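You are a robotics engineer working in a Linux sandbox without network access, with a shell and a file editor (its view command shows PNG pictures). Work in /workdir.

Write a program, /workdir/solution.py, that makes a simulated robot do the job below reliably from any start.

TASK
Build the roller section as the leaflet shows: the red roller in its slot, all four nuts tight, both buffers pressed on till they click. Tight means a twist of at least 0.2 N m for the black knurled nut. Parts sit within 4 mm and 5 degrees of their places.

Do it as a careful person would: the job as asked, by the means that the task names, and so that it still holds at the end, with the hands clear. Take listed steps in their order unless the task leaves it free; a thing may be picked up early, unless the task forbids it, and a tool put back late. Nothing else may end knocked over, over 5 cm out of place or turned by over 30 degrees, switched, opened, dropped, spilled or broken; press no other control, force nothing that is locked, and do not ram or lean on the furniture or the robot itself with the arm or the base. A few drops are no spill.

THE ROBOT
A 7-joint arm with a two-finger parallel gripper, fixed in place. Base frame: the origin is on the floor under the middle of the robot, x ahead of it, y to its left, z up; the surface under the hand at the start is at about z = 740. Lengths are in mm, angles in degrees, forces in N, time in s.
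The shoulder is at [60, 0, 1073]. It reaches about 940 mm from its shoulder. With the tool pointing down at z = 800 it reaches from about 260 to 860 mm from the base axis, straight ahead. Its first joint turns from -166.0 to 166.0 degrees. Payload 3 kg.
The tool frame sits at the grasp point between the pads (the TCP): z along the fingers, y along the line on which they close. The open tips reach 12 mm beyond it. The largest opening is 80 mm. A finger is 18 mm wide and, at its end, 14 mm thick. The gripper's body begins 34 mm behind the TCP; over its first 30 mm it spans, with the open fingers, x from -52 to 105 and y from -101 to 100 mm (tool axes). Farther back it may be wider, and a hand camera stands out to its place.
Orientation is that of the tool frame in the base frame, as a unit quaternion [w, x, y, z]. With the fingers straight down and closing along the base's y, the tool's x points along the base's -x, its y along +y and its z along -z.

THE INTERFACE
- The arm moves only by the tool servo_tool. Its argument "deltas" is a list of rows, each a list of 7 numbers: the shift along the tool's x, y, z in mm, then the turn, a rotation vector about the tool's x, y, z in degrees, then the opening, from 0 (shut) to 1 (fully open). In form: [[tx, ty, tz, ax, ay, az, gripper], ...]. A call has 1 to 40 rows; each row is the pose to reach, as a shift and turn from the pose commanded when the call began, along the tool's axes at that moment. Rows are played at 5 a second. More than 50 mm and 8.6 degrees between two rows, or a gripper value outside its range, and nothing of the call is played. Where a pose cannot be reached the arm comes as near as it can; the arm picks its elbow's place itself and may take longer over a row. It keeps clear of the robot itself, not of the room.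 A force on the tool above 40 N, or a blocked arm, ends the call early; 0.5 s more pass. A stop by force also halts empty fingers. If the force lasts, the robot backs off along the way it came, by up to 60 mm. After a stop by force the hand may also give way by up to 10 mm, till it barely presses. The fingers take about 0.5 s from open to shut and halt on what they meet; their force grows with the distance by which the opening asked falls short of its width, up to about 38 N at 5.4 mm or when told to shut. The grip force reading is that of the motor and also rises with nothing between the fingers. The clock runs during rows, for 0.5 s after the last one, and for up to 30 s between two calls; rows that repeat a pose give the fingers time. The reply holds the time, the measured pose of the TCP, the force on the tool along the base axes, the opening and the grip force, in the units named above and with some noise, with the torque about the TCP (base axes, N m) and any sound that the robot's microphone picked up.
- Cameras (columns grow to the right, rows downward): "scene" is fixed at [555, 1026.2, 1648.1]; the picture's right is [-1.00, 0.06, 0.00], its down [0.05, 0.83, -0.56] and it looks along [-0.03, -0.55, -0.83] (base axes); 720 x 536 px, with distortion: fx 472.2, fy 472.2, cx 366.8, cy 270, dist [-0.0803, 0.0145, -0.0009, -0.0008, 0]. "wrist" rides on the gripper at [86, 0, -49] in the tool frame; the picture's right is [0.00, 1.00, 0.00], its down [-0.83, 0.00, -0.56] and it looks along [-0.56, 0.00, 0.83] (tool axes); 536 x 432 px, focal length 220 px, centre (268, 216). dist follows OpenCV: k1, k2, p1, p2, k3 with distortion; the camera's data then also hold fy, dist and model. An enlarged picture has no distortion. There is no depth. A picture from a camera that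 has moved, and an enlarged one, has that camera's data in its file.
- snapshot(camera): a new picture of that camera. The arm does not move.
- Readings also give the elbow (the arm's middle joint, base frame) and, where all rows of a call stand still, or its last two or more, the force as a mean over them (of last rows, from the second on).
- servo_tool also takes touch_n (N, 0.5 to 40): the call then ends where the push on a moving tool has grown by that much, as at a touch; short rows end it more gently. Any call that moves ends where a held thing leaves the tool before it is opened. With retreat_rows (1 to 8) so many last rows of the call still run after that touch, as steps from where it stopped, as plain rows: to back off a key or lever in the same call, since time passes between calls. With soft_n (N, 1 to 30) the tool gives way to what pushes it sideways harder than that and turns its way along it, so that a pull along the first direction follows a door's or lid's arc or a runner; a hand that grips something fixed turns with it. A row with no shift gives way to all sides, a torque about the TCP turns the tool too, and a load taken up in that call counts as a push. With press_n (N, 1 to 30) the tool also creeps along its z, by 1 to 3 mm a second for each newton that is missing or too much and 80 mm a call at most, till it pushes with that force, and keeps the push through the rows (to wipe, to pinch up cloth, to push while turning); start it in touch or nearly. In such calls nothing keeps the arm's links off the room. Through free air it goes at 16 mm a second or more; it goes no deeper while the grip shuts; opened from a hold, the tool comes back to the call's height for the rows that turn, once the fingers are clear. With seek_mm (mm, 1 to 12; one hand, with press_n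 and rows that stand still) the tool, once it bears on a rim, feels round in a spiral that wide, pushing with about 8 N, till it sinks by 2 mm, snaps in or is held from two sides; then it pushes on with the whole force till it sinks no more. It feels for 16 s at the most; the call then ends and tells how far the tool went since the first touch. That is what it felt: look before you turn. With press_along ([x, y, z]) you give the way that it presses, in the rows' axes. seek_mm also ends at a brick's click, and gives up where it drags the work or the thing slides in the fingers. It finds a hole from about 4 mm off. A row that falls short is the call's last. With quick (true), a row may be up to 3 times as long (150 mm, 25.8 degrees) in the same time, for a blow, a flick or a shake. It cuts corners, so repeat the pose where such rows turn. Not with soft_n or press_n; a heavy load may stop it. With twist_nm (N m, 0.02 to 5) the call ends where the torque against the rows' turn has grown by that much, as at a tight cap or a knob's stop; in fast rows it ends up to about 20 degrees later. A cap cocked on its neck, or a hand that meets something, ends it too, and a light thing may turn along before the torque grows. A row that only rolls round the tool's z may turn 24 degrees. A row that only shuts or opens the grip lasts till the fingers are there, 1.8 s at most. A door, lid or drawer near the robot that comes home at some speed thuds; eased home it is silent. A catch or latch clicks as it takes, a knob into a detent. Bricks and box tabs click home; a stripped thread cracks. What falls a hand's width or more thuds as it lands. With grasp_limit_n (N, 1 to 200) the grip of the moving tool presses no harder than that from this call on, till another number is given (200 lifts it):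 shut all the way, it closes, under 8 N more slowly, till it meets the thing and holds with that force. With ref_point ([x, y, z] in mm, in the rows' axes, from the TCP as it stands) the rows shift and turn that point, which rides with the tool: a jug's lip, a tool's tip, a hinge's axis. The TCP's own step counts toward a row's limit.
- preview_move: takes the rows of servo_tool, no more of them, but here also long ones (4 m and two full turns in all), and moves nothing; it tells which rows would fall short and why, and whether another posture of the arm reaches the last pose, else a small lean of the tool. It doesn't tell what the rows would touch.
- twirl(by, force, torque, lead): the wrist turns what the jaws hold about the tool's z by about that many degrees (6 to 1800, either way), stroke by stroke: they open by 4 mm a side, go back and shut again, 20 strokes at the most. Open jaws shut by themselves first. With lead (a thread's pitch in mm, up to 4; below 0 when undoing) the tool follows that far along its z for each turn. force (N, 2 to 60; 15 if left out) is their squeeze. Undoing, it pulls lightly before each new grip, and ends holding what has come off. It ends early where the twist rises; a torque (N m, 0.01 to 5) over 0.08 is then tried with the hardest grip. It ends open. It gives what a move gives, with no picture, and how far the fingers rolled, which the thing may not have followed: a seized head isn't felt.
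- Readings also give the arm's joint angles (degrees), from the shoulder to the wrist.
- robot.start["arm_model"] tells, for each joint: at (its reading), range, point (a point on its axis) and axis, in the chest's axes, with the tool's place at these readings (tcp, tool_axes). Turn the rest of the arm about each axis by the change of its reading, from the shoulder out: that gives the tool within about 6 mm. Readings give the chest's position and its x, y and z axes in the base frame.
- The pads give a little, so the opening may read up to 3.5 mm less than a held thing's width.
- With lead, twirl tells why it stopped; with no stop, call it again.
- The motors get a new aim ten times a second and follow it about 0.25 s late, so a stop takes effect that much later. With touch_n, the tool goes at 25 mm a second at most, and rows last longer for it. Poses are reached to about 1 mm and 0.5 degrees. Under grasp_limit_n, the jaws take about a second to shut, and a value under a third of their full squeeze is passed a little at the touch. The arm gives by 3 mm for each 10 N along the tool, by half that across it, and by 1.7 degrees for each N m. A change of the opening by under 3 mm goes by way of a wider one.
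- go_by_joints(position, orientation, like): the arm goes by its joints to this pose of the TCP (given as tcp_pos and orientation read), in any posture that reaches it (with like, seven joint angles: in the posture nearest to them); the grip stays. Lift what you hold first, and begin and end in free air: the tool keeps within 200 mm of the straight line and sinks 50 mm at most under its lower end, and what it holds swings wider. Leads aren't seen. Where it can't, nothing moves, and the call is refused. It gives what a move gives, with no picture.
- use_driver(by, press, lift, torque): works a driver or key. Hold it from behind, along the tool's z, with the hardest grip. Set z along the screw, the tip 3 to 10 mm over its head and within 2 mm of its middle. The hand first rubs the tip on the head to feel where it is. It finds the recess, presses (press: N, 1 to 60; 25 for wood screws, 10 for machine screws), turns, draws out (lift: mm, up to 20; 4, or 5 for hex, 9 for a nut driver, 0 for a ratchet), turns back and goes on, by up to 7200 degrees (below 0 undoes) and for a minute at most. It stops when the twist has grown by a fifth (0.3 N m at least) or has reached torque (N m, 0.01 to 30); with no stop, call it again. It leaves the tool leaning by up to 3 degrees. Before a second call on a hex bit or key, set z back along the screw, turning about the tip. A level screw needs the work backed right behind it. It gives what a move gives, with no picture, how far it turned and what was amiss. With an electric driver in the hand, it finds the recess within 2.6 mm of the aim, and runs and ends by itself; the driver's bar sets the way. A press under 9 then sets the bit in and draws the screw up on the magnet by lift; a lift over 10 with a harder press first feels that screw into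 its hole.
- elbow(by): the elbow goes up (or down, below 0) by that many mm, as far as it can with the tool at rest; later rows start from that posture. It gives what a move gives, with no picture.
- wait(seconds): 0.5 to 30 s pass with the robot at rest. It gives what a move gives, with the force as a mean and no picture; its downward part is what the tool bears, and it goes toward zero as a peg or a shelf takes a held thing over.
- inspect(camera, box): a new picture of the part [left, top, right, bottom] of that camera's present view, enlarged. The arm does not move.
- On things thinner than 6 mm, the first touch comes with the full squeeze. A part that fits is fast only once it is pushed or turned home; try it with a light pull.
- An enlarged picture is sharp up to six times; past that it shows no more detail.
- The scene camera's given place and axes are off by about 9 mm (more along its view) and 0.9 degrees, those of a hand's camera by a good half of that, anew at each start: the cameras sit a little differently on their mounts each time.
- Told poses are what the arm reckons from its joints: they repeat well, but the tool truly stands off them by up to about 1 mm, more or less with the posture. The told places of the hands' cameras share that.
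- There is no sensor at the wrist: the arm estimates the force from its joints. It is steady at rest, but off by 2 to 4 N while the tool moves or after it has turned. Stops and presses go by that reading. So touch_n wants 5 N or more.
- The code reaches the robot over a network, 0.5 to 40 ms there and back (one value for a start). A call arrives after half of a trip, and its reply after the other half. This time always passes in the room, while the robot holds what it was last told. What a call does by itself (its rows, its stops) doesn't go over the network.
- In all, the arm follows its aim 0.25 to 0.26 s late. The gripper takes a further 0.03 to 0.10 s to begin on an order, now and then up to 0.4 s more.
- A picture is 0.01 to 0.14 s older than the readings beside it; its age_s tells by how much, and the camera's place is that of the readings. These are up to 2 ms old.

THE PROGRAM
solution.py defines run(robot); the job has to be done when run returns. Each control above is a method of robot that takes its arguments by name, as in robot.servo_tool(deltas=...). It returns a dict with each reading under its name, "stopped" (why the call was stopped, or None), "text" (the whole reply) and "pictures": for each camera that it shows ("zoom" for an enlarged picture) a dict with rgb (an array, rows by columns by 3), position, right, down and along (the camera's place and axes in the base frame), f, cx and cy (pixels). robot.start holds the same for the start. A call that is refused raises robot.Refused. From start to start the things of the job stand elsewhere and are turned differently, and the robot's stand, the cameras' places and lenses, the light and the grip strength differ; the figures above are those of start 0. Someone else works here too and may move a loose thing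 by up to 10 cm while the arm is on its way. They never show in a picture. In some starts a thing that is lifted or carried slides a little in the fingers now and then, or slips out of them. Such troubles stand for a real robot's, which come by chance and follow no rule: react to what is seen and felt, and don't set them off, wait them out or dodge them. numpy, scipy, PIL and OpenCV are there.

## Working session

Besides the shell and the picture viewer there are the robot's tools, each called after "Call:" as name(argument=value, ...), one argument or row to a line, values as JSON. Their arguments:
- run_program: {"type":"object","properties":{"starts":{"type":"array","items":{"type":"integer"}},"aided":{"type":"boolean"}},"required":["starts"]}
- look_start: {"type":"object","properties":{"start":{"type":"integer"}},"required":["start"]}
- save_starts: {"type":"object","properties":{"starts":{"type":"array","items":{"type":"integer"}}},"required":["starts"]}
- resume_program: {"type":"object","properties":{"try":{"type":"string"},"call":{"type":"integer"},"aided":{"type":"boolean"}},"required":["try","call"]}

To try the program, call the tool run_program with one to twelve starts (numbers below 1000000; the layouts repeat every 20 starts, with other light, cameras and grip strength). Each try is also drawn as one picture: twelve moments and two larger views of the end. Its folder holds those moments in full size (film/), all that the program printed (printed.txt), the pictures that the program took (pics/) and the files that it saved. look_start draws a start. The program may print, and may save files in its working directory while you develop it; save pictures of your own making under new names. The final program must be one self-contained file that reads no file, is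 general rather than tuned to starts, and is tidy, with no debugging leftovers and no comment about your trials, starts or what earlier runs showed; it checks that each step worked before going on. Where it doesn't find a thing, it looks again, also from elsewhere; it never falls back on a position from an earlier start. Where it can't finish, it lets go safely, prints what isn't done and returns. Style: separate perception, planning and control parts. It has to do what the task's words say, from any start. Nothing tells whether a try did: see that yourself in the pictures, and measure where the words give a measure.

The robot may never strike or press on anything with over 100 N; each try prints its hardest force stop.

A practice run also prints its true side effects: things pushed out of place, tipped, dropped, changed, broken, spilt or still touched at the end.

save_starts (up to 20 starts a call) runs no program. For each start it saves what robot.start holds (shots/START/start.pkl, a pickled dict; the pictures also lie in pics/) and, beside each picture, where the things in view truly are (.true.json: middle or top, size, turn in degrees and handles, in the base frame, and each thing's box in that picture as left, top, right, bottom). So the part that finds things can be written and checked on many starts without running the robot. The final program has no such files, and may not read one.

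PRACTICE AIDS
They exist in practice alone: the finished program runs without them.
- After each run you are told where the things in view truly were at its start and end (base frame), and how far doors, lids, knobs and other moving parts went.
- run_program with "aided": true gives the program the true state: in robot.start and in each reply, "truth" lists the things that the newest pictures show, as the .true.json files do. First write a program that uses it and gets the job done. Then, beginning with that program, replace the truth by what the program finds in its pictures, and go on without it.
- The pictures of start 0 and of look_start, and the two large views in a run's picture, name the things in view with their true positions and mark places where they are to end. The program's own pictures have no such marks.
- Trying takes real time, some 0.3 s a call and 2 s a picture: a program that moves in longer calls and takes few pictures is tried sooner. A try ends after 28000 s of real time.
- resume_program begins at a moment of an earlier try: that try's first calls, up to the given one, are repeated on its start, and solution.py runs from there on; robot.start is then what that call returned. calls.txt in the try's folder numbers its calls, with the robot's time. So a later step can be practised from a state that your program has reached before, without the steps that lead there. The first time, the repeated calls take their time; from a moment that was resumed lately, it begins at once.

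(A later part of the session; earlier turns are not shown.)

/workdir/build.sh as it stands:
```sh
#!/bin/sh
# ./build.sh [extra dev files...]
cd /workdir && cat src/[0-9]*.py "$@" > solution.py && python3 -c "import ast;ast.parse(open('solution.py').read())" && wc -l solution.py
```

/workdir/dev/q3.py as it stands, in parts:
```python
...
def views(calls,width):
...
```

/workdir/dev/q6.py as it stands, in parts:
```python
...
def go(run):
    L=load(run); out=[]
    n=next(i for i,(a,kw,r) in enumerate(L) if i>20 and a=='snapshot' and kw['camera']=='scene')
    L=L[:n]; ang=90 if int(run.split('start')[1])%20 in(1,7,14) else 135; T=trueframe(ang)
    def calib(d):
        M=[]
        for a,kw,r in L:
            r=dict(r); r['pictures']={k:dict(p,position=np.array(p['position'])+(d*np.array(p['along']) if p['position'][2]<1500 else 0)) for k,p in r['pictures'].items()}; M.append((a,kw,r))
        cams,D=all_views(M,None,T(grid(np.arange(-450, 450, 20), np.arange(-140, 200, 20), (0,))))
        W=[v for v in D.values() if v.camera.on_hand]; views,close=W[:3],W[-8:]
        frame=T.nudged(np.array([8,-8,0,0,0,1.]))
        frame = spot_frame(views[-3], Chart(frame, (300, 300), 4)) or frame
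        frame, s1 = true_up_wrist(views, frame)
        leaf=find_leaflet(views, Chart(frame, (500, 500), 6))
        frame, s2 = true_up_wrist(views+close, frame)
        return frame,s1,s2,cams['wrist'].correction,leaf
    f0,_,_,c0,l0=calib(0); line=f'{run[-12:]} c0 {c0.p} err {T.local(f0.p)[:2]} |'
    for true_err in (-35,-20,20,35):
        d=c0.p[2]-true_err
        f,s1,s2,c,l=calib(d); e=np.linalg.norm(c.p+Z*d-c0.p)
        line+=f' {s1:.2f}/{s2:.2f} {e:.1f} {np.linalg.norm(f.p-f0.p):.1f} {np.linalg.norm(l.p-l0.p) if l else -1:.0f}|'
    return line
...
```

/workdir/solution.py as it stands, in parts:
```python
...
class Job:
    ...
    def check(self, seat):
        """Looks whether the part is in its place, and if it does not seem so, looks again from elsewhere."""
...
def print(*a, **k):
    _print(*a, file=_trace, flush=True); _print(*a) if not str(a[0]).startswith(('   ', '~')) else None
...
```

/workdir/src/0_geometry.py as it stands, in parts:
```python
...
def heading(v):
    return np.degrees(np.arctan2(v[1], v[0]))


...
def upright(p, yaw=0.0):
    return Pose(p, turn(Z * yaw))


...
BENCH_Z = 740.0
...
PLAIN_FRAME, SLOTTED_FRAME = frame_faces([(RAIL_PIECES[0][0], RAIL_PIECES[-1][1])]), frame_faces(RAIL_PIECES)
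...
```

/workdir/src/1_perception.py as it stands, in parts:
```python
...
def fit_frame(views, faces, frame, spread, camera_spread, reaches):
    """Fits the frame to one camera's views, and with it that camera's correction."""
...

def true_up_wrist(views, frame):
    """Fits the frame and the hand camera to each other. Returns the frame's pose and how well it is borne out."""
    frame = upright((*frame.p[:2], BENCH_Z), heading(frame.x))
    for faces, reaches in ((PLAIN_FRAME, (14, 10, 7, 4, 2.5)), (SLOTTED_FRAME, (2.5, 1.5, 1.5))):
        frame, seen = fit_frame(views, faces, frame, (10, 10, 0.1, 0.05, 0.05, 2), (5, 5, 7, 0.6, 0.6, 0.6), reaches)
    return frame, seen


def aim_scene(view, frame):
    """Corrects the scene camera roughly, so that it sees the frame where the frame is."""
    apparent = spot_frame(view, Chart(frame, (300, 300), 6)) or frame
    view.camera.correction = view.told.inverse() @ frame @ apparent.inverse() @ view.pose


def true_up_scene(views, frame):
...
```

```bash
cd /workdir; grep -n "(5, 5, 7, 0.6" src/1_perception.py; python3 - <<'E'
p='/workdir/src/1_perception.py'; s=open(p).read()
old='''    for faces, reaches in ((PLAIN_FRAME, (14, 10, 7, 4, 2.5)), (SLOTTED_FRAME, (2.5, 1.5, 1.5))):
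        frame, seen = fit_frame(views, faces, frame, (10, 10, 0.1, 0.05, 0.05, 2), (5, 5, 7, 0.6, 0.6, 0.6), reaches)
'''
new='''    for faces, reaches in ((PLAIN_FRAME, (18, 14, 10, 7, 4, 2.5)), (SLOTTED_FRAME, (2.5, 1.5, 1.5))):
        frame, seen = fit_frame(views, faces, frame, (10, 10, 0.1, 0.05, 0.05, 2), (5, 5, 12, 0.6, 0.6, 0.6), reaches)
'''
assert old in s; open(p,'w').write(s.replace(old,new))
E
cd dev; sed -i "s|runs=sorted(\(.*\))\[4:\]$|runs=sorted(\1+glob.glob('/workdir/runs/046*'))|; s/(-35,-20,20,35)/(-33,33)/" q6.py; time OMP_NUM_THREADS=1 python3 q6.py 2>&1 | tail -30
```

```text
313:        frame, seen = fit_frame(views, faces, frame, (10, 10, 0.1, 0.05, 0.05, 2), (5, 5, 7, 0.6, 0.6, 0.6), reaches)
046_start124 c0 [ 0.36  2.04 -6.99] err [0.75 0.86] | 0.96/0.95 0.0 0.0 1| 0.96/0.95 0.0 0.1 1|
046_start125 c0 [ 1.99  2.73 -0.79] err [-0.66  0.72] | 0.96/0.95 0.0 0.0 1| 0.96/0.94 0.0 0.0 1|
046_start126 c0 [4.99 1.5  0.78] err [-0.1   0.32] | 0.96/0.94 0.0 0.0 1| 0.97/0.93 0.0 0.0 1|
046_start127 c0 [-1.59  5.17 -6.13] err [-0.35  0.51] | 0.97/0.94 0.0 0.0 1| 0.96/0.94 0.0 0.0 1|
046_start128 c0 [ 2.59  2.56 -7.26] err [ 0.43 -0.25] | 0.94/0.94 0.0 0.0 1| 0.94/0.92 0.0 0.0 1|
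046_start130 c0 [ 1.9   3.78 -0.36] err [0.05 0.17] | 0.97/0.94 0.0 0.0 1| 0.96/0.93 0.0 0.0 1|
046_start131 c0 [-1.18 -0.72 -3.18] err [-1.86 -0.71] | 0.93/0.91 0.0 0.0 1| 0.93/0.90 0.0 0.1 1|
046_start132 c0 [0.47 0.77 0.06] err [-0.72 -0.13] | 0.94/0.92 0.0 0.0 1| 0.94/0.92 0.0 0.0 1|
046_start133 c0 [-3.01 -4.01  3.18] err [-0.85 -0.24] | 0.96/0.94 0.0 0.1 1| 0.89/0.74 0.1 6.4 2|
046_start135 c0 [ 4.79  5.02 11.03] err [-0.01  0.53] | 0.91/0.89 0.0 0.0 1| 0.91/0.89 0.0 0.0 1|
046_start136 c0 [-1.91 -0.2  10.53] err [0.67 0.32] | 0.97/0.94 0.0 0.0 1| 0.97/0.93 0.0 0.0 1|
046_start138 c0 [-0.56  0.87  9.68] err [ 1.47 -0.28] | 0.84/0.70 0.5 4.7 2| 0.89/0.89 0.0 0.0 1|
052_start139 c0 [7.14 3.09 3.08] err [0.4  0.54] | 0.96/0.93 0.0 0.0 1| 0.96/0.93 0.0 0.0 1|
052_start140 c0 [ 1.94  1.23 -3.77] err [ 0.28 -1.18] | 0.96/0.95 0.0 0.0 1| 0.96/0.95 0.0 0.0 1|
052_start141 c0 [-8.64  5.11 -4.44] err [-0.89  0.19] | 0.93/0.94 0.0 0.0 1| 0.92/0.94 0.0 0.0 1|
052_start142 c0 [-0.26 -4.58  4.94] err [-0.51 -0.2 ] | 0.93/0.93 0.0 0.0 1| 0.87/0.84 0.0 0.0 2|
052_start143 c0 [-5.04 -0.82 -3.83] err [-0.28 -0.54] | 0.93/0.92 0.0 0.0 1| 0.92/0.92 0.0 0.0 1|
052_start147 c0 [ 3.82 -0.67 10.44] err [-0.02  0.18] | 0.96/0.93 0.0 0.0 1| 0.96/0.93 0.0 0.0 1|
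052_start153 c0 [-2.39  1.18  1.03] err [ 0.18 -0.16] | 0.93/0.93 0.0 0.0 1| 0.93/0.93 0.0 0.0 1|
052_start154 c0 [-2.08 -0.09 -9.61] err [ 0.25 -0.41] | 0.97/0.95 0.0 0.0 1| 0.97/0.95 0.0 0.1 1|
052_start155 c0 [-0.62  1.72 -2.94] err [ 0.44 -0.46] | 0.92/0.91 0.0 0.0 1| 0.92/0.91 0.0 0.0 1|
052_start156 c0 [-2.9   7.18 -0.6 ] err [-0.38  0.04] | 0.97/0.93 0.0 0.1 1| 0.96/0.92 0.0 0.1 1|
052_start158 c0 [ 3.97 -4.68 -3.89] err [-0.68  0.84] | 0.95/0.89 0.0 0.0 1| 0.81/0.75 1.2 3.4 4|
052_start159 c0 [ 2.73 -0.28 -2.16] err [0.42 0.16] | 0.97/0.93 0.0 0.0 1| 0.89/0.72 0.6 6.2 3|
066_start205 c0 [  1.75   3.02 -26.22] err [ 0.13 -0.28] | 0.96/0.95 0.0 0.0 0| 0.96/0.94 0.0 0.1 2|
real	2m34.626s
user	4m31.539s
sys	0m3.937s
```

```bash
cd /workdir; python3 - <<'E'
p='/workdir/src/1_perception.py'; s=open(p).read()
old=s[s.index("def true_up_wrist(views, frame):"):s.index("def aim_scene(view, frame):")]
new='''def true_up_wrist(views, frame):
    """Fits the frame and the hand camera to each other. Returns the frame's pose and how well it is borne out.
    One cross edge of the frame can pass for the next, so the fit is begun at several places along it."""
    camera, correction, fits = views[0].camera, views[0].camera.correction, []
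    for by in (0, 7, -7):
        pose, camera.correction = upright((*frame(X * by)[:2], BENCH_Z), heading(frame.x)), correction
        for faces, reaches in ((PLAIN_FRAME, (14, 10, 7, 4, 2.5)), (SLOTTED_FRAME, (2.5, 1.5, 1.5))):
            pose, seen = fit_frame(views, faces, pose, (10, 10, 0.1, 0.05, 0.05, 2), (5, 5, 9, 0.6, 0.6, 0.6), reaches)
        fits.append((pose, seen, camera.correction))
    frame, seen, camera.correction = max(fits, key=lambda fit: fit[1])
    return frame, seen


'''
open(p,'w').write(s.replace(old,new))
E
cd dev; time OMP_NUM_THREADS=1 python3 q6.py 2>&1 | tail -30
```

```text
046_start124 c0 [ 0.36  2.05 -6.99] err [0.75 0.86] | 0.95/0.95 0.0 0.0 2| 0.96/0.95 0.0 0.1 1|
046_start125 c0 [ 1.99  2.73 -0.79] err [-0.66  0.72] | 0.96/0.95 0.0 0.0 1| 0.96/0.94 0.0 0.0 2|
046_start126 c0 [4.99 1.5  0.78] err [-0.1   0.32] | 0.96/0.94 0.0 0.0 2| 0.97/0.93 0.0 0.0 1|
046_start127 c0 [-1.59  5.17 -6.12] err [-0.34  0.51] | 0.97/0.94 0.0 0.0 1| 0.96/0.94 0.0 0.0 1|
046_start128 c0 [ 2.59  2.56 -7.26] err [ 0.43 -0.25] | 0.94/0.93 0.0 0.0 0| 0.94/0.92 0.0 0.0 3|
046_start130 c0 [ 1.89  3.78 -0.36] err [0.05 0.17] | 0.97/0.94 0.0 0.0 0| 0.96/0.93 0.0 0.0 1|
046_start131 c0 [-1.18 -0.71 -3.17] err [-1.86 -0.71] | 0.93/0.91 0.0 0.0 2| 0.93/0.90 0.0 0.1 1|
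046_start132 c0 [0.47 0.77 0.06] err [-0.72 -0.13] | 0.94/0.92 0.0 0.0 2| 0.94/0.92 0.0 0.0 0|
046_start133 c0 [-3.01 -4.01  3.18] err [-0.84 -0.24] | 0.96/0.94 0.0 0.1 2| 0.90/0.85 0.1 0.0 3|
046_start135 c0 [ 4.79  5.01 11.03] err [-0.01  0.53] | 0.90/0.89 0.0 0.0 2| 0.91/0.89 0.0 0.0 0|
046_start136 c0 [-1.91 -0.2  10.53] err [0.67 0.32] | 0.97/0.94 0.0 0.0 1| 0.97/0.93 0.0 0.0 5|
046_start138 c0 [-0.56  0.87  9.68] err [ 1.47 -0.28] | 0.84/0.81 0.0 0.1 2| 0.89/0.89 0.0 0.0 1|
052_start139 c0 [7.14 3.09 3.08] err [0.4  0.54] | 0.96/0.93 0.0 0.0 2| 0.96/0.93 0.0 0.0 1|
052_start140 c0 [ 1.94  1.23 -3.77] err [ 0.28 -1.18] | 0.96/0.95 0.0 0.0 1| 0.96/0.95 0.0 0.0 2|
052_start141 c0 [-8.65  5.11 -4.44] err [-0.89  0.19] | 0.93/0.94 0.0 0.0 1| 0.92/0.94 0.0 0.0 2|
052_start142 c0 [-0.26 -4.58  4.94] err [-0.51 -0.2 ] | 0.93/0.93 0.0 0.0 2| 0.87/0.84 0.0 0.0 2|
052_start143 c0 [-5.04 -0.82 -3.83] err [-0.28 -0.54] | 0.93/0.92 0.0 0.0 1| 0.92/0.92 0.0 0.0 1|
052_start147 c0 [ 3.82 -0.67 10.44] err [-0.02  0.18] | 0.96/0.93 0.0 0.0 1| 0.96/0.93 0.0 0.0 1|
052_start153 c0 [-2.39  1.18  1.03] err [ 0.18 -0.16] | 0.93/0.93 0.0 0.0 2| 0.93/0.93 0.0 0.0 1|
052_start154 c0 [-2.09 -0.09 -9.61] err [ 0.26 -0.41] | 0.97/0.95 0.0 0.0 1| 0.97/0.95 0.0 0.1 1|
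052_start155 c0 [-0.6   1.71 -2.94] err [ 0.44 -0.46] | 0.92/0.91 0.0 0.0 1| 0.92/0.91 0.0 0.0 1|
052_start156 c0 [-2.91  7.17 -0.6 ] err [-0.39  0.04] | 0.97/0.93 0.0 0.1 2| 0.96/0.92 0.0 0.1 1|
052_start158 c0 [ 3.98 -4.69 -3.9 ] err [-0.68  0.84] | 0.95/0.89 0.0 0.0 1| 0.88/0.81 0.9 0.6 2|
052_start159 c0 [ 2.72 -0.28 -2.16] err [0.42 0.16] | 0.97/0.93 0.0 0.0 1| 0.88/0.84 0.2 0.1 3|
066_start205 c0 [  1.75   3.02 -26.21] err [ 0.13 -0.28] | 0.96/0.95 0.0 0.0 0| 0.96/0.94 0.0 0.1 3|
real	3m9.570s
user	5m52.595s
sys	0m3.453s
```

```bash
cd /workdir; cat > dev/tidy.sh <<'F'
#!/bin/bash
cd /workdir; awk 'length>120{print FILENAME": "FNR}' solution.py; python3 - <<'E'
import ast,re,collections
s=open('solution.py').read(); t=ast.parse(s)
names=[n.name for n in ast.walk(t) if isinstance(n,(ast.FunctionDef,ast.ClassDef))]
for n in t.body:
    if isinstance(n,ast.Assign): names+=[m.id for tg in n.targets for m in ast.walk(tg) if isinstance(m,ast.Name)]
    if isinstance(n,(ast.Import,ast.ImportFrom)): names+=[a.asname or a.name for a in n.names]
print('used once:',[n for n in names if len(re.findall(r'\b'+n+r'\b',s))<2 and not n.startswith('__')])
E
grep -n -i " open(\|pickle\|truth\|trial\|start [0-9]\|debug\|TODO" solution.py
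F
chmod +x dev/tidy.sh; ./build.sh; dev/tidy.sh; cp solution.py backup/solution_067.py; cp -r src backup/src_067
cd dev; python3 q3.py
```

```text
1954 solution.py
used once: []
frame [559.51 438.21 740.  ] 134.97416694048084 true [558.61 438.41 740.  ] corr [  1.64   3.14 -26.23] [-0.79  0.18 -0.06]
locate seen 1.00 off 0.59 [-0.03  0.41  0.1 ] [-0.33  0.09  0.03]
inspect seen 0.99 off 1.04 [-0.78  0.46  0.12] [ 0.02 -0.08  0.02]
inspect seen 0.99 off 1.24 [-0.84  0.39  0.54] [ 0.02 -0.07  0.01]
truth [ 0.22 -0.67  0.01]
```

Call:
run_program(
  starts=[205,211,212,213,215,216,217,218,219,221,227,234],
)

```text
start 205: the program ran to its end; ended at 1238 s after 728 calls; force stops 0; side effects: none; picture: runs/067_start205/film.png
truly, at the start (base frame, mm): grey drum roller middle [695.0, 90.0, 770.0], turned 135.0 degrees; grey drum roller middle [599.0, 186.0, 770.0], turned 135.0 degrees; grey drum roller middle [827.0, 170.0, 770.0], turned 135.0 degrees; red brake roller middle [647.0, 138.0, 770.0], turned 135.0 degrees; grey drum roller middle [779.0, 218.0, 770.0], turned 135.0 degrees; blue keeper bar middle [436.0, 417.0, 758.0], turned 138.0 degrees; blue keeper bar middle [393.0, 373.0, 758.0], turned 135.0 degrees; black knurled nut middle [383.0, 671.0, 753.0], turned 135.0 degrees; black knurled nut middle [337.0, 727.0, 753.0], turned 131.0 degrees; yellow end buffer middle [289.0, 743.0, 768.0], turned 131.0 degrees; black knurled nut middle [340.0, 629.0, 753.0], turned 135.0 degrees; black knurled nut middle [301.0, 668.0, 753.0], turned 135.0 degrees; yellow end buffer middle [274.0, 700.0, 768.0], turned 139.0 degrees; leaflet middle [340.0, 220.0, 873.0], turned 135.0 degrees
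truly, at the end (base frame, mm): grey drum roller middle [650.0, 348.0, 782.0], turned 135.0 degrees; grey drum roller middle [605.0, 394.0, 782.0], turned 135.0 degrees; grey drum roller middle [559.0, 439.0, 782.0], turned 135.0 degrees; red brake roller middle [514.0, 485.0, 782.0], turned 135.0 degrees; grey drum roller middle [469.0, 530.0, 782.0], turned -45.0 degrees; blue keeper bar middle [591.0, 471.0, 790.0], turned 135.0 degrees; blue keeper bar middle [526.0, 406.0, 790.0], turned 135.0 degrees; black knurled nut middle [722.0, 339.0, 800.0], turned 114.0 degrees; black knurled nut middle [459.0, 602.0, 800.0], turned 110.0 degrees; yellow end buffer middle [421.0, 602.0, 810.0], turned 131.0 degrees; black knurled nut middle [658.0, 275.0, 800.0], turned 116.0 degrees; black knurled nut middle [395.0, 538.0, 800.0], turned 116.0 degrees; yellow end buffer middle [395.0, 576.0, 810.0], turned 96.0 degrees; leaflet middle [340.0, 220.0, 873.0], turned 135.0 degrees
roller 1: the part slipped out of the fingers
The roller section is built.

start 211: the program ran to its end; ended at 1165 s after 693 calls; force stops 0; side effects: none; picture: runs/067_start211/film.png
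truly, at the start (base frame, mm): grey drum roller middle [695.0, 90.0, 770.0], turned 135.0 degrees; grey drum roller middle [599.0, 186.0, 770.0], turned 135.0 degrees; grey drum roller middle [827.0, 170.0, 770.0], turned 135.0 degrees; red brake roller middle [647.0, 138.0, 770.0], turned 135.0 degrees; grey drum roller middle [779.0, 218.0, 770.0], turned 135.0 degrees; blue keeper bar middle [445.0, 422.0, 758.0], turned 134.0 degrees; blue keeper bar middle [388.0, 369.0, 758.0], turned 133.0 degrees; black knurled nut middle [383.0, 671.0, 753.0], turned 135.0 degrees; black knurled nut middle [338.0, 690.0, 753.0], turned 135.0 degrees; yellow end buffer middle [319.0, 746.0, 768.0], turned 139.0 degrees; black knurled nut middle [351.0, 642.0, 753.0], turned 133.0 degrees; black knurled nut middle [279.0, 679.0, 753.0], turned 123.0 degrees; yellow end buffer middle [258.0, 723.0, 768.0], turned 138.0 degrees; leaflet middle [336.0, 215.0, 873.0], turned 135.0 degrees
truly, at the end (base frame, mm): grey drum roller middle [650.0, 349.0, 782.0], turned 135.0 degrees; grey drum roller middle [605.0, 394.0, 782.0], turned 135.0 degrees; grey drum roller middle [559.0, 440.0, 782.0], turned 135.0 degrees; red brake roller middle [514.0, 485.0, 782.0], turned 135.0 degrees; grey drum roller middle [469.0, 530.0, 782.0], turned 135.0 degrees; blue keeper bar middle [590.0, 472.0, 790.0], turned 135.0 degrees; blue keeper bar middle [527.0, 407.0, 790.0], turned 135.0 degrees; black knurled nut middle [722.0, 339.0, 800.0], turned 117.0 degrees; black knurled nut middle [459.0, 602.0, 800.0], turned 117.0 degrees; yellow end buffer middle [421.0, 602.0, 810.0], turned 139.0 degrees; black knurled nut middle [658.0, 275.0, 800.0], turned 102.0 degrees; black knurled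 nut middle [395.0, 538.0, 800.0], turned 105.0 degrees; yellow end buffer middle [395.0, 576.0, 810.0], turned 93.0 degrees; leaflet middle [336.0, 215.0, 873.0], turned 135.0 degrees
The roller section is built.

start 212: the program ran to its end; ended at 1224 s after 751 calls; force stops 0; side effects: none; picture: runs/067_start212/film.png
truly, at the start (base frame, mm): grey drum roller middle [695.0, 90.0, 770.0], turned 135.0 degrees; grey drum roller middle [599.0, 186.0, 770.0], turned 135.0 degrees; grey drum roller middle [827.0, 170.0, 770.0], turned 135.0 degrees; red brake roller middle [647.0, 138.0, 770.0], turned 135.0 degrees; grey drum roller middle [779.0, 218.0, 770.0], turned 135.0 degrees; blue keeper bar middle [396.0, 440.0, 758.0], turned 133.0 degrees; blue keeper bar middle [367.0, 394.0, 758.0], turned 133.0 degrees; black knurled nut middle [383.0, 672.0, 753.0], turned 136.0 degrees; black knurled nut middle [329.0, 704.0, 753.0], turned 131.0 degrees; yellow end buffer middle [294.0, 737.0, 768.0], turned 137.0 degrees; black knurled nut middle [340.0, 629.0, 753.0], turned 135.0 degrees; black knurled nut middle [302.0, 668.0, 753.0], turned 132.0 degrees; yellow end buffer middle [261.0, 708.0, 768.0], turned 135.0 degrees; leaflet middle [314.0, 250.0, 873.0], turned 134.0 degrees
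truly, at the end (base frame, mm): grey drum roller middle [650.0, 349.0, 782.0], turned 135.0 degrees; grey drum roller middle [605.0, 394.0, 782.0], turned 135.0 degrees; grey drum roller middle [559.0, 439.0, 782.0], turned 135.0 degrees; red brake roller middle [514.0, 484.0, 782.0], turned 135.0 degrees; grey drum roller middle [469.0, 530.0, 782.0], turned 135.0 degrees; blue keeper bar middle [591.0, 471.0, 790.0], turned 135.0 degrees; blue keeper bar middle [527.0, 406.0, 790.0], turned 135.0 degrees; black knurled nut middle [722.0, 339.0, 800.0], turned 117.0 degrees; black knurled nut middle [459.0, 602.0, 800.0], turned 111.0 degrees; yellow end buffer middle [422.0, 602.0, 810.0], turned 135.0 degrees; black knurled nut middle [658.0, 275.0, 800.0], turned 115.0 degrees; black knurled nut middle [395.0, 538.0, 800.0], turned 114.0 degrees; yellow end buffer middle [395.0, 576.0, 810.0], turned 90.0 degrees; leaflet middle [314.0, 250.0, 873.0], turned 134.0 degrees
The roller section is built.

start 213: the program ran to its end; ended at 1161 s after 681 calls; force stops 0; side effects: none; picture: runs/067_start213/film.png
truly, at the start (base frame, mm): grey drum roller middle [695.0, 90.0, 770.0], turned 135.0 degrees; grey drum roller middle [599.0, 186.0, 770.0], turned 135.0 degrees; grey drum roller middle [827.0, 170.0, 770.0], turned 135.0 degrees; red brake roller middle [647.0, 138.0, 770.0], turned 135.0 degrees; grey drum roller middle [779.0, 218.0, 770.0], turned 135.0 degrees; blue keeper bar middle [421.0, 411.0, 758.0], turned 137.0 degrees; blue keeper bar middle [346.0, 378.0, 748.0], turned 132.0 degrees; black knurled nut middle [380.0, 654.0, 753.0], turned 131.0 degrees; black knurled nut middle [342.0, 693.0, 753.0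], turned 122.0 degrees; yellow end buffer middle [303.0, 748.0, 768.0], turned 125.0 degrees; black knurled nut middle [340.0, 629.0, 753.0], turned 135.0 degrees; black knurled nut middle [284.0, 672.0, 753.0], turned 135.0 degrees; yellow end buffer middle [246.0, 713.0, 768.0], turned 136.0 degrees; leaflet middle [323.0, 230.0, 873.0], turned 135.0 degrees
truly, at the end (base frame, mm): grey drum roller middle [650.0, 349.0, 782.0], turned 135.0 degrees; grey drum roller middle [605.0, 394.0, 782.0], turned 135.0 degrees; grey drum roller middle [560.0, 439.0, 782.0], turned 135.0 degrees; red brake roller middle [514.0, 484.0, 782.0], turned 135.0 degrees; grey drum roller middle [469.0, 529.0, 782.0], turned 135.0 degrees; blue keeper bar middle [592.0, 470.0, 790.0], turned 135.0 degrees; blue keeper bar middle [526.0, 406.0, 790.0], turned 135.0 degrees; black knurled nut middle [722.0, 339.0, 800.0], turned 107.0 degrees; black knurled nut middle [459.0, 602.0, 800.0], turned 100.0 degrees; yellow end buffer middle [422.0, 602.0, 810.0], turned 123.0 degrees; black knurled nut middle [658.0, 275.0, 800.0], turned 103.0 degrees; black knurled nut middle [395.0, 538.0, 800.0], turned 110.0 degrees; yellow end buffer middle [395.0, 576.0, 810.0], turned -179.0 degrees; leaflet middle [323.0, 230.0, 873.0], turned 135.0 degrees
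The roller section is built.

start 215: the program ran to its end; ended at 1308 s after 795 calls; force stops 0; side effects: none; picture: runs/067_start215/film.png
truly, at the start (base frame, mm): grey drum roller middle [695.0, 90.0, 770.0], turned 135.0 degrees; grey drum roller middle [599.0, 186.0, 770.0], turned 135.0 degrees; grey drum roller middle [827.0, 170.0, 770.0], turned 135.0 degrees; red brake roller middle [647.0, 138.0, 770.0], turned 135.0 degrees; grey drum roller middle [779.0, 218.0, 770.0], turned 135.0 degrees; blue keeper bar middle [427.0, 411.0, 758.0], turned 138.0 degrees; blue keeper bar middle [378.0, 368.0, 753.0], turned 140.0 degrees; black knurled nut middle [368.0, 664.0, 753.0], turned 130.0 degrees; black knurled nut middle [343.0, 710.0, 753.0], turned 142.0 degrees; yellow end buffer middle [305.0, 749.0, 768.0], turned 160.0 degrees; black knurled nut middle [340.0, 629.0, 753.0], turned 135.0 degrees; black knurled nut middle [301.0, 668.0, 753.0], turned 135.0 degrees; yellow end buffer middle [278.0, 706.0, 768.0], turned 139.0 degrees; leaflet middle [370.0, 178.0, 873.0], turned 134.0 degrees
truly, at the end (base frame, mm): grey drum roller middle [650.0, 348.0, 782.0], turned 135.0 degrees; grey drum roller middle [604.0, 394.0, 782.0], turned 135.0 degrees; grey drum roller middle [559.0, 440.0, 782.0], turned 135.0 degrees; red brake roller middle [514.0, 484.0, 782.0], turned 135.0 degrees; grey drum roller middle [469.0, 530.0, 782.0], turned 135.0 degrees; blue keeper bar middle [591.0, 471.0, 790.0], turned 135.0 degrees; blue keeper bar middle [526.0, 406.0, 790.0], turned 135.0 degrees; black knurled nut middle [722.0, 339.0, 800.0], turned 108.0 degrees; black knurled nut middle [459.0, 602.0, 800.0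], turned 122.0 degrees; yellow end buffer middle [421.0, 602.0, 810.0], turned 159.0 degrees; black knurled nut middle [658.0, 275.0, 800.0], turned 114.0 degrees; black knurled nut middle [395.0, 538.0, 800.0], turned 111.0 degrees; yellow end buffer middle [395.0, 576.0, 810.0], turned -176.0 degrees; leaflet middle [370.0, 178.0, 873.0], turned 134.0 degrees
bar 2: the keeper bar cannot be made out in the fingers
bar 2: bar 2 did not go down into its place
The roller section is built.

start 216: the program ran to its end; ended at 1219 s after 730 calls; force stops 0; side effects: none; picture: runs/067_start216/film.png
truly, at the start (base frame, mm): grey drum roller middle [695.0, 90.0, 770.0], turned 135.0 degrees; grey drum roller middle [599.0, 186.0, 770.0], turned 135.0 degrees; grey drum roller middle [827.0, 170.0, 770.0], turned 135.0 degrees; red brake roller middle [647.0, 138.0, 770.0], turned 135.0 degrees; grey drum roller middle [779.0, 218.0, 770.0], turned 135.0 degrees; blue keeper bar middle [420.0, 415.0, 758.0], turned 132.0 degrees; blue keeper bar middle [376.0, 354.0, 748.0], turned 136.0 degrees; black knurled nut middle [381.0, 670.0, 753.0], turned 141.0 degrees; black knurled nut middle [333.0, 724.0, 753.0], turned 118.0 degrees; yellow end buffer middle [283.0, 750.0, 768.0], turned 137.0 degrees; black knurled nut middle [340.0, 629.0, 753.0], turned 135.0 degrees; black knurled nut middle [315.0, 674.0, 753.0], turned 139.0 degrees; yellow end buffer middle [261.0, 690.0, 768.0], turned 135.0 degrees; leaflet middle [340.0, 220.0, 873.0], turned 135.0 degrees
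truly, at the end (base frame, mm): grey drum roller middle [650.0, 349.0, 782.0], turned 135.0 degrees; grey drum roller middle [605.0, 394.0, 782.0], turned 135.0 degrees; grey drum roller middle [559.0, 439.0, 782.0], turned 135.0 degrees; red brake roller middle [514.0, 484.0, 782.0], turned 135.0 degrees; grey drum roller middle [469.0, 529.0, 782.0], turned 135.0 degrees; blue keeper bar middle [591.0, 471.0, 790.0], turned 135.0 degrees; blue keeper bar middle [526.0, 406.0, 790.0], turned 135.0 degrees; black knurled nut middle [722.0, 339.0, 800.0], turned 117.0 degrees; black knurled nut middle [459.0, 602.0, 800.0], turned 94.0 degrees; yellow end buffer middle [422.0, 602.0, 810.0], turned 136.0 degrees; black knurled nut middle [658.0, 275.0, 800.0], turned 111.0 degrees; black knurled nut middle [395.0, 538.0, 800.0], turned 114.0 degrees; yellow end buffer middle [395.0, 576.0, 810.0], turned 89.0 degrees; leaflet middle [340.0, 220.0, 873.0], turned 135.0 degrees
The roller section is built.

start 217: the program ran to its end; ended at 1191 s after 730 calls; force stops 0; side effects: none; picture: runs/067_start217/film.png
truly, at the start (base frame, mm): grey drum roller middle [695.0, 90.0, 770.0], turned 135.0 degrees; grey drum roller middle [599.0, 186.0, 770.0], turned 135.0 degrees; grey drum roller middle [827.0, 170.0, 770.0], turned 135.0 degrees; red brake roller middle [647.0, 138.0, 770.0], turned 135.0 degrees; grey drum roller middle [779.0, 218.0, 770.0], turned 135.0 degrees; blue keeper bar middle [430.0, 416.0, 758.0], turned 135.0 degrees; blue keeper bar middle [387.0, 374.0, 758.0], turned 132.0 degrees; black knurled nut middle [383.0, 671.0, 753.0], turned 135.0 degrees; black knurled nut middle [330.0, 725.0, 753.0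], turned 117.0 degrees; yellow end buffer middle [305.0, 767.0, 768.0], turned 139.0 degrees; black knurled nut middle [340.0, 629.0, 753.0], turned 135.0 degrees; black knurled nut middle [290.0, 685.0, 753.0], turned 111.0 degrees; yellow end buffer middle [260.0, 726.0, 768.0], turned 137.0 degrees; leaflet middle [340.0, 220.0, 873.0], turned 135.0 degrees
truly, at the end (base frame, mm): grey drum roller middle [650.0, 349.0, 782.0], turned 135.0 degrees; grey drum roller middle [605.0, 394.0, 782.0], turned 135.0 degrees; grey drum roller middle [559.0, 440.0, 782.0], turned 135.0 degrees; red brake roller middle [514.0, 485.0, 782.0], turned 135.0 degrees; grey drum roller middle [469.0, 530.0, 782.0], turned 135.0 degrees; blue keeper bar middle [591.0, 471.0, 790.0], turned 135.0 degrees; blue keeper bar middle [526.0, 406.0, 790.0], turned 135.0 degrees; black knurled nut middle [722.0, 339.0, 800.0], turned 112.0 degrees; black knurled nut middle [459.0, 602.0, 800.0], turned 95.0 degrees; yellow end buffer middle [421.0, 602.0, 810.0], turned 139.0 degrees; black knurled nut middle [658.0, 275.0, 800.0], turned 113.0 degrees; black knurled nut middle [395.0, 538.0, 800.0], turned 91.0 degrees; yellow end buffer middle [395.0, 576.0, 810.0], turned -178.0 degrees; leaflet middle [340.0, 220.0, 873.0], turned 135.0 degrees
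The roller section is built.

start 218: the program ran to its end; ended at 1275 s after 774 calls; force stops 0; side effects: none; picture: runs/067_start218/film.png
truly, at the start (base frame, mm): grey drum roller middle [695.0, 90.0, 770.0], turned 135.0 degrees; grey drum roller middle [599.0, 186.0, 770.0], turned 135.0 degrees; grey drum roller middle [827.0, 170.0, 770.0], turned 135.0 degrees; red brake roller middle [647.0, 138.0, 770.0], turned 135.0 degrees; grey drum roller middle [779.0, 218.0, 770.0], turned 135.0 degrees; blue keeper bar middle [400.0, 431.0, 758.0], turned 134.0 degrees; blue keeper bar middle [357.0, 383.0, 752.0], turned 138.0 degrees; black knurled nut middle [377.0, 653.0, 753.0], turned 132.0 degrees; black knurled nut middle [345.0, 685.0, 753.0], turned 129.0 degrees; yellow end buffer middle [289.0, 745.0, 768.0], turned 134.0 degrees; black knurled nut middle [340.0, 629.0, 753.0], turned 135.0 degrees; black knurled nut middle [301.0, 668.0, 753.0], turned 135.0 degrees; yellow end buffer middle [260.0, 692.0, 768.0], turned 142.0 degrees; leaflet middle [351.0, 201.0, 873.0], turned 135.0 degrees
truly, at the end (base frame, mm): grey drum roller middle [650.0, 349.0, 782.0], turned 135.0 degrees; grey drum roller middle [605.0, 394.0, 782.0], turned 135.0 degrees; grey drum roller middle [560.0, 439.0, 782.0], turned 135.0 degrees; red brake roller middle [514.0, 484.0, 782.0], turned 135.0 degrees; grey drum roller middle [469.0, 530.0, 782.0], turned -45.0 degrees; blue keeper bar middle [591.0, 471.0, 790.0], turned 135.0 degrees; blue keeper bar middle [527.0, 406.0, 790.0], turned 135.0 degrees; black knurled nut middle [722.0, 339.0, 800.0], turned 112.0 degrees; black knurled nut middle [459.0, 602.0, 800.0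], turned 109.0 degrees; yellow end buffer middle [422.0, 602.0, 810.0], turned 133.0 degrees; black knurled nut middle [658.0, 275.0, 800.0], turned 112.0 degrees; black knurled nut middle [395.0, 538.0, 800.0], turned 114.0 degrees; yellow end buffer middle [395.0, 576.0, 810.0], turned -171.0 degrees; leaflet middle [351.0, 201.0, 873.0], turned 135.0 degrees
roller 1: the part slipped out of the fingers
bar 1: the part slipped out of the fingers
The roller section is built.

start 219: the program ran to its end; ended at 1296 s after 744 calls; force stops 0; side effects: none; picture: runs/067_start219/film.png
truly, at the start (base frame, mm): grey drum roller middle [695.0, 90.0, 770.0], turned 135.0 degrees; grey drum roller middle [599.0, 186.0, 770.0], turned 135.0 degrees; grey drum roller middle [827.0, 170.0, 770.0], turned 135.0 degrees; red brake roller middle [647.0, 138.0, 770.0], turned 135.0 degrees; grey drum roller middle [779.0, 218.0, 770.0], turned 135.0 degrees; blue keeper bar middle [419.0, 408.0, 758.0], turned 135.0 degrees; blue keeper bar middle [393.0, 341.0, 744.0], turned 134.0 degrees; black knurled nut middle [397.0, 679.0, 753.0], turned 135.0 degrees; black knurled nut middle [356.0, 701.0, 753.0], turned 138.0 degrees; yellow end buffer middle [302.0, 770.0, 768.0], turned 140.0 degrees; black knurled nut middle [351.0, 642.0, 753.0], turned 127.0 degrees; black knurled nut middle [317.0, 675.0, 753.0], turned 133.0 degrees; yellow end buffer middle [279.0, 727.0, 768.0], turned 131.0 degrees; leaflet middle [340.0, 220.0, 873.0], turned 135.0 degrees
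truly, at the end (base frame, mm): grey drum roller middle [650.0, 349.0, 782.0], turned 135.0 degrees; grey drum roller middle [605.0, 394.0, 782.0], turned 135.0 degrees; grey drum roller middle [560.0, 439.0, 782.0], turned 135.0 degrees; red brake roller middle [514.0, 484.0, 782.0], turned 135.0 degrees; grey drum roller middle [469.0, 530.0, 782.0], turned 135.0 degrees; blue keeper bar middle [591.0, 471.0, 790.0], turned 135.0 degrees; blue keeper bar middle [527.0, 407.0, 790.0], turned 135.0 degrees; black knurled nut middle [722.0, 339.0, 800.0], turned 113.0 degrees; black knurled nut middle [459.0, 602.0, 800.0], turned 115.0 degrees; yellow end buffer middle [421.0, 602.0, 810.0], turned 140.0 degrees; black knurled nut middle [658.0, 275.0, 800.0], turned 106.0 degrees; black knurled nut middle [395.0, 538.0, 800.0], turned 91.0 degrees; yellow end buffer middle [395.0, 576.0, 810.0], turned 176.0 degrees; leaflet middle [340.0, 220.0, 873.0], turned 135.0 degrees
roller 3: the part slipped out of the fingers
nut 3: the nut is not where it was
The roller section is built.

start 221: the program ran to its end; ended at 1208 s after 733 calls; force stops 0; side effects: none; picture: runs/067_start221/film.png
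truly, at the start (base frame, mm): grey drum roller middle [555.0, -428.0, 770.0], turned 90.0 degrees; grey drum roller middle [555.0, -292.0, 770.0], turned 90.0 degrees; grey drum roller middle [705.0, -464.0, 770.0], turned 90.0 degrees; red brake roller middle [555.0, -360.0, 770.0], turned 90.0 degrees; grey drum roller middle [705.0, -396.0, 770.0], turned 90.0 degrees; blue keeper bar middle [591.0, 23.0, 758.0], turned 87.0 degrees; blue keeper bar middle [535.0, 29.0, 758.0], turned 88.0 degrees; black knurled nut middle [754.0, 217.0, 753.0], turned 85.0 degrees; black knurled nut middle [729.0, 274.0, 753.0], turned 95.0 degrees; yellow end buffer middle [758.0, 325.0, 768.0], turned 81.0 degrees; black knurled nut middle [702.0, 206.0, 753.0], turned 91.0 degrees; black knurled nut middle [685.0, 260.0, 753.0], turned 90.0 degrees; yellow end buffer middle [692.0, 330.0, 768.0], turned 83.0 degrees; leaflet middle [392.0, -70.0, 873.0], turned 89.0 degrees
truly, at the end (base frame, mm): grey drum roller middle [706.0, -213.0, 782.0], turned 90.0 degrees; grey drum roller middle [706.0, -149.0, 782.0], turned 90.0 degrees; grey drum roller middle [706.0, -85.0, 782.0], turned 90.0 degrees; red brake roller middle [706.0, -21.0, 782.0], turned 90.0 degrees; grey drum roller middle [706.0, 43.0, 782.0], turned 90.0 degrees; blue keeper bar middle [751.0, -85.0, 790.0], turned 90.0 degrees; blue keeper bar middle [660.0, -85.0, 790.0], turned 90.0 degrees; black knurled nut middle [750.0, -271.0, 800.0], turned 68.0 degrees; black knurled nut middle [750.0, 101.0, 800.0], turned 79.0 degrees; yellow end buffer middle [724.0, 128.0, 810.0], turned 81.0 degrees; black knurled nut middle [660.0, -271.0, 800.0], turned 56.0 degrees; black knurled nut middle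 [660.0, 101.0, 800.0], turned 72.0 degrees; yellow end buffer middle [686.0, 128.0, 810.0], turned 43.0 degrees; leaflet middle [392.0, -70.0, 873.0], turned 89.0 degrees
The roller section is built.

start 227: the program ran to its end; ended at 114 s after 54 calls; force stops 0; side effects: none; picture: runs/067_start227/film.png
truly, at the start (base frame, mm): grey drum roller middle [555.0, -428.0, 770.0], turned 90.0 degrees; grey drum roller middle [555.0, -292.0, 770.0], turned 90.0 degrees; grey drum roller middle [705.0, -464.0, 770.0], turned 90.0 degrees; red brake roller middle [555.0, -360.0, 770.0], turned 90.0 degrees; grey drum roller middle [705.0, -396.0, 770.0], turned 90.0 degrees; blue keeper bar middle [589.0, -9.0, 758.0], turned 90.0 degrees; blue keeper bar middle [513.0, 21.0, 744.0], turned 91.0 degrees; black knurled nut middle [728.0, 214.0, 753.0], turned 95.0 degrees; black knurled nut middle [745.0, 260.0, 753.0], turned 90.0 degrees; yellow end buffer middle [759.0, 325.0, 768.0], turned 90.0 degrees; black knurled nut middle [685.0, 204.0, 753.0], turned 90.0 degrees; black knurled nut middle [685.0, 260.0, 753.0], turned 90.0 degrees; yellow end buffer middle [698.0, 306.0, 768.0], turned 112.0 degrees; leaflet middle [388.0, -67.0, 873.0], turned 90.0 degrees
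truly, at the end (base frame, mm): grey drum roller middle [555.0, -428.0, 770.0], turned 90.0 degrees; grey drum roller middle [555.0, -292.0, 770.0], turned 90.0 degrees; grey drum roller middle [705.0, -464.0, 770.0], turned 90.0 degrees; red brake roller middle [555.0, -360.0, 770.0], turned 90.0 degrees; grey drum roller middle [706.0, 43.0, 782.0], turned 90.0 degrees; blue keeper bar middle [589.0, -9.0, 758.0], turned 90.0 degrees; blue keeper bar middle [513.0, 21.0, 744.0], turned 91.0 degrees; black knurled nut middle [728.0, 214.0, 753.0], turned 95.0 degrees; black knurled nut middle [745.0, 260.0, 753.0], turned 90.0 degrees; yellow end buffer middle [759.0, 325.0, 768.0], turned 90.0 degrees; black knurled nut middle [685.0, 204.0, 753.0], turned 90.0 degrees; black knurled nut middle [685.0, 260.0, 753.0], turned 90.0 degrees; yellow end buffer middle [698.0, 306.0, 768.0], turned 112.0 degrees; leaflet middle [388.0, -67.0, 873.0], turned 90.0 degrees
roller 1: roller 1 did not go down into its place
Stopped: the part slipped out of the fingers. Not done: roller 1, roller 2, roller 3, roller 4, roller 5, bar 1, bar 2, nut 1, nut 2, nut 3, nut 4, buffer 1, buffer 2.

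start 234: the program ran to its end; ended at 1205 s after 726 calls; force stops 0; side effects: none; picture: runs/067_start234/film.png
truly, at the start (base frame, mm): grey drum roller middle [555.0, -428.0, 770.0], turned 90.0 degrees; grey drum roller middle [555.0, -292.0, 770.0], turned 90.0 degrees; grey drum roller middle [705.0, -464.0, 770.0], turned 90.0 degrees; red brake roller middle [555.0, -360.0, 770.0], turned 90.0 degrees; grey drum roller middle [705.0, -396.0, 770.0], turned 90.0 degrees; blue keeper bar middle [598.0, -10.0, 758.0], turned 90.0 degrees; blue keeper bar middle [551.0, -4.0, 758.0], turned 91.0 degrees; black knurled nut middle [732.0, 216.0, 753.0], turned 88.0 degrees; black knurled nut middle [745.0, 260.0, 753.0], turned 90.0 degrees; yellow end buffer middle [725.0, 303.0, 768.0], turned 90.0 degrees; black knurled nut middle [673.0, 218.0, 753.0], turned 86.0 degrees; black knurled nut middle [685.0, 260.0, 753.0], turned 90.0 degrees; yellow end buffer middle [670.0, 301.0, 768.0], turned 93.0 degrees; leaflet middle [396.0, -85.0, 873.0], turned 90.0 degrees
truly, at the end (base frame, mm): grey drum roller middle [706.0, -213.0, 782.0], turned 90.0 degrees; grey drum roller middle [706.0, -149.0, 782.0], turned 90.0 degrees; grey drum roller middle [706.0, -85.0, 782.0], turned 90.0 degrees; red brake roller middle [706.0, -21.0, 782.0], turned 90.0 degrees; grey drum roller middle [706.0, 43.0, 782.0], turned 90.0 degrees; blue keeper bar middle [751.0, -84.0, 790.0], turned 90.0 degrees; blue keeper bar middle [660.0, -84.0, 790.0], turned 90.0 degrees; black knurled nut middle [750.0, -271.0, 800.0], turned 69.0 degrees; black knurled nut middle [750.0, 101.0, 800.0], turned 70.0 degrees; yellow end buffer middle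 [724.0, 128.0, 810.0], turned 90.0 degrees; black knurled nut middle [660.0, -271.0, 800.0], turned 67.0 degrees; black knurled nut middle [660.0, 101.0, 800.0], turned 71.0 degrees; yellow end buffer middle [686.0, 128.0, 810.0], turned 50.0 degrees; leaflet middle [396.0, -85.0, 873.0], turned 90.0 degrees
The roller section is built.
```

```bash
cd /workdir && wc -l src/*.py && cat runs/067_start227/printed.txt && cat runs/067_start227/calls.txt | cut -c1-220
```

```text
  294 src/0_geometry.py
  445 src/1_perception.py
  546 src/2_planning.py
  157 src/3_control.py
  512 src/4_job.py
 1954 total
roller 1: roller 1 did not go down into its place
Stopped: the part slipped out of the fingers. Not done: roller 1, roller 2, roller 3, roller 4, roller 5, bar 1, bar 2, nut 1, nut 2, nut 3, nut 4, buffer 1, buffer 2.
1 1.5 s servo_tool
2 1.6 s snapshot
3 8.0 s servo_tool
4 8.0 s snapshot
5 10.3 s servo_tool
6 11.3 s elbow
7 11.3 s snapshot
8 15.0 s servo_tool
9 15.0 s snapshot
10 21.2 s servo_tool
11 21.3 s inspect
12 25.6 s servo_tool
13 25.6 s snapshot
14 25.6 s inspect
15 29.4 s servo_tool
16 30.6 s elbow
17 30.6 s snapshot
18 30.6 s inspect
19 33.4 s servo_tool
20 33.4 s snapshot
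21 33.4 s inspect
22 37.2 s servo_tool
23 37.2 s snapshot
24 37.2 s inspect
25 42.5 s servo_tool
26 42.5 s snapshot
27 43.5 s inspect
28 43.5 s inspect
29 43.7 s snapshot
30 57.0 s servo_tool
31 57.0 s inspect
32 58.8 s servo_tool
33 58.8 s inspect
34 60.1 s servo_tool
35 62.7 s servo_tool
36 62.7 s snapshot
37 65.3 s servo_tool
38 66.6 s servo_tool
39 68.3 s servo_tool
40 78.6 s servo_tool
41 80.2 s servo_tool
42 81.2 s servo_tool
43 81.3 s inspect
44 82.4 s servo_tool
45 85.0 s servo_tool
46 86.4 s servo_tool
47 88.3 s servo_tool
48 89.4 s servo_tool
49 91.0 s servo_tool
50 99.6 s servo_tool
51 105.5 s servo_tool
52 107.0 s servo_tool
53 109.5 s servo_tool
54 113.9 s servo_tool
```

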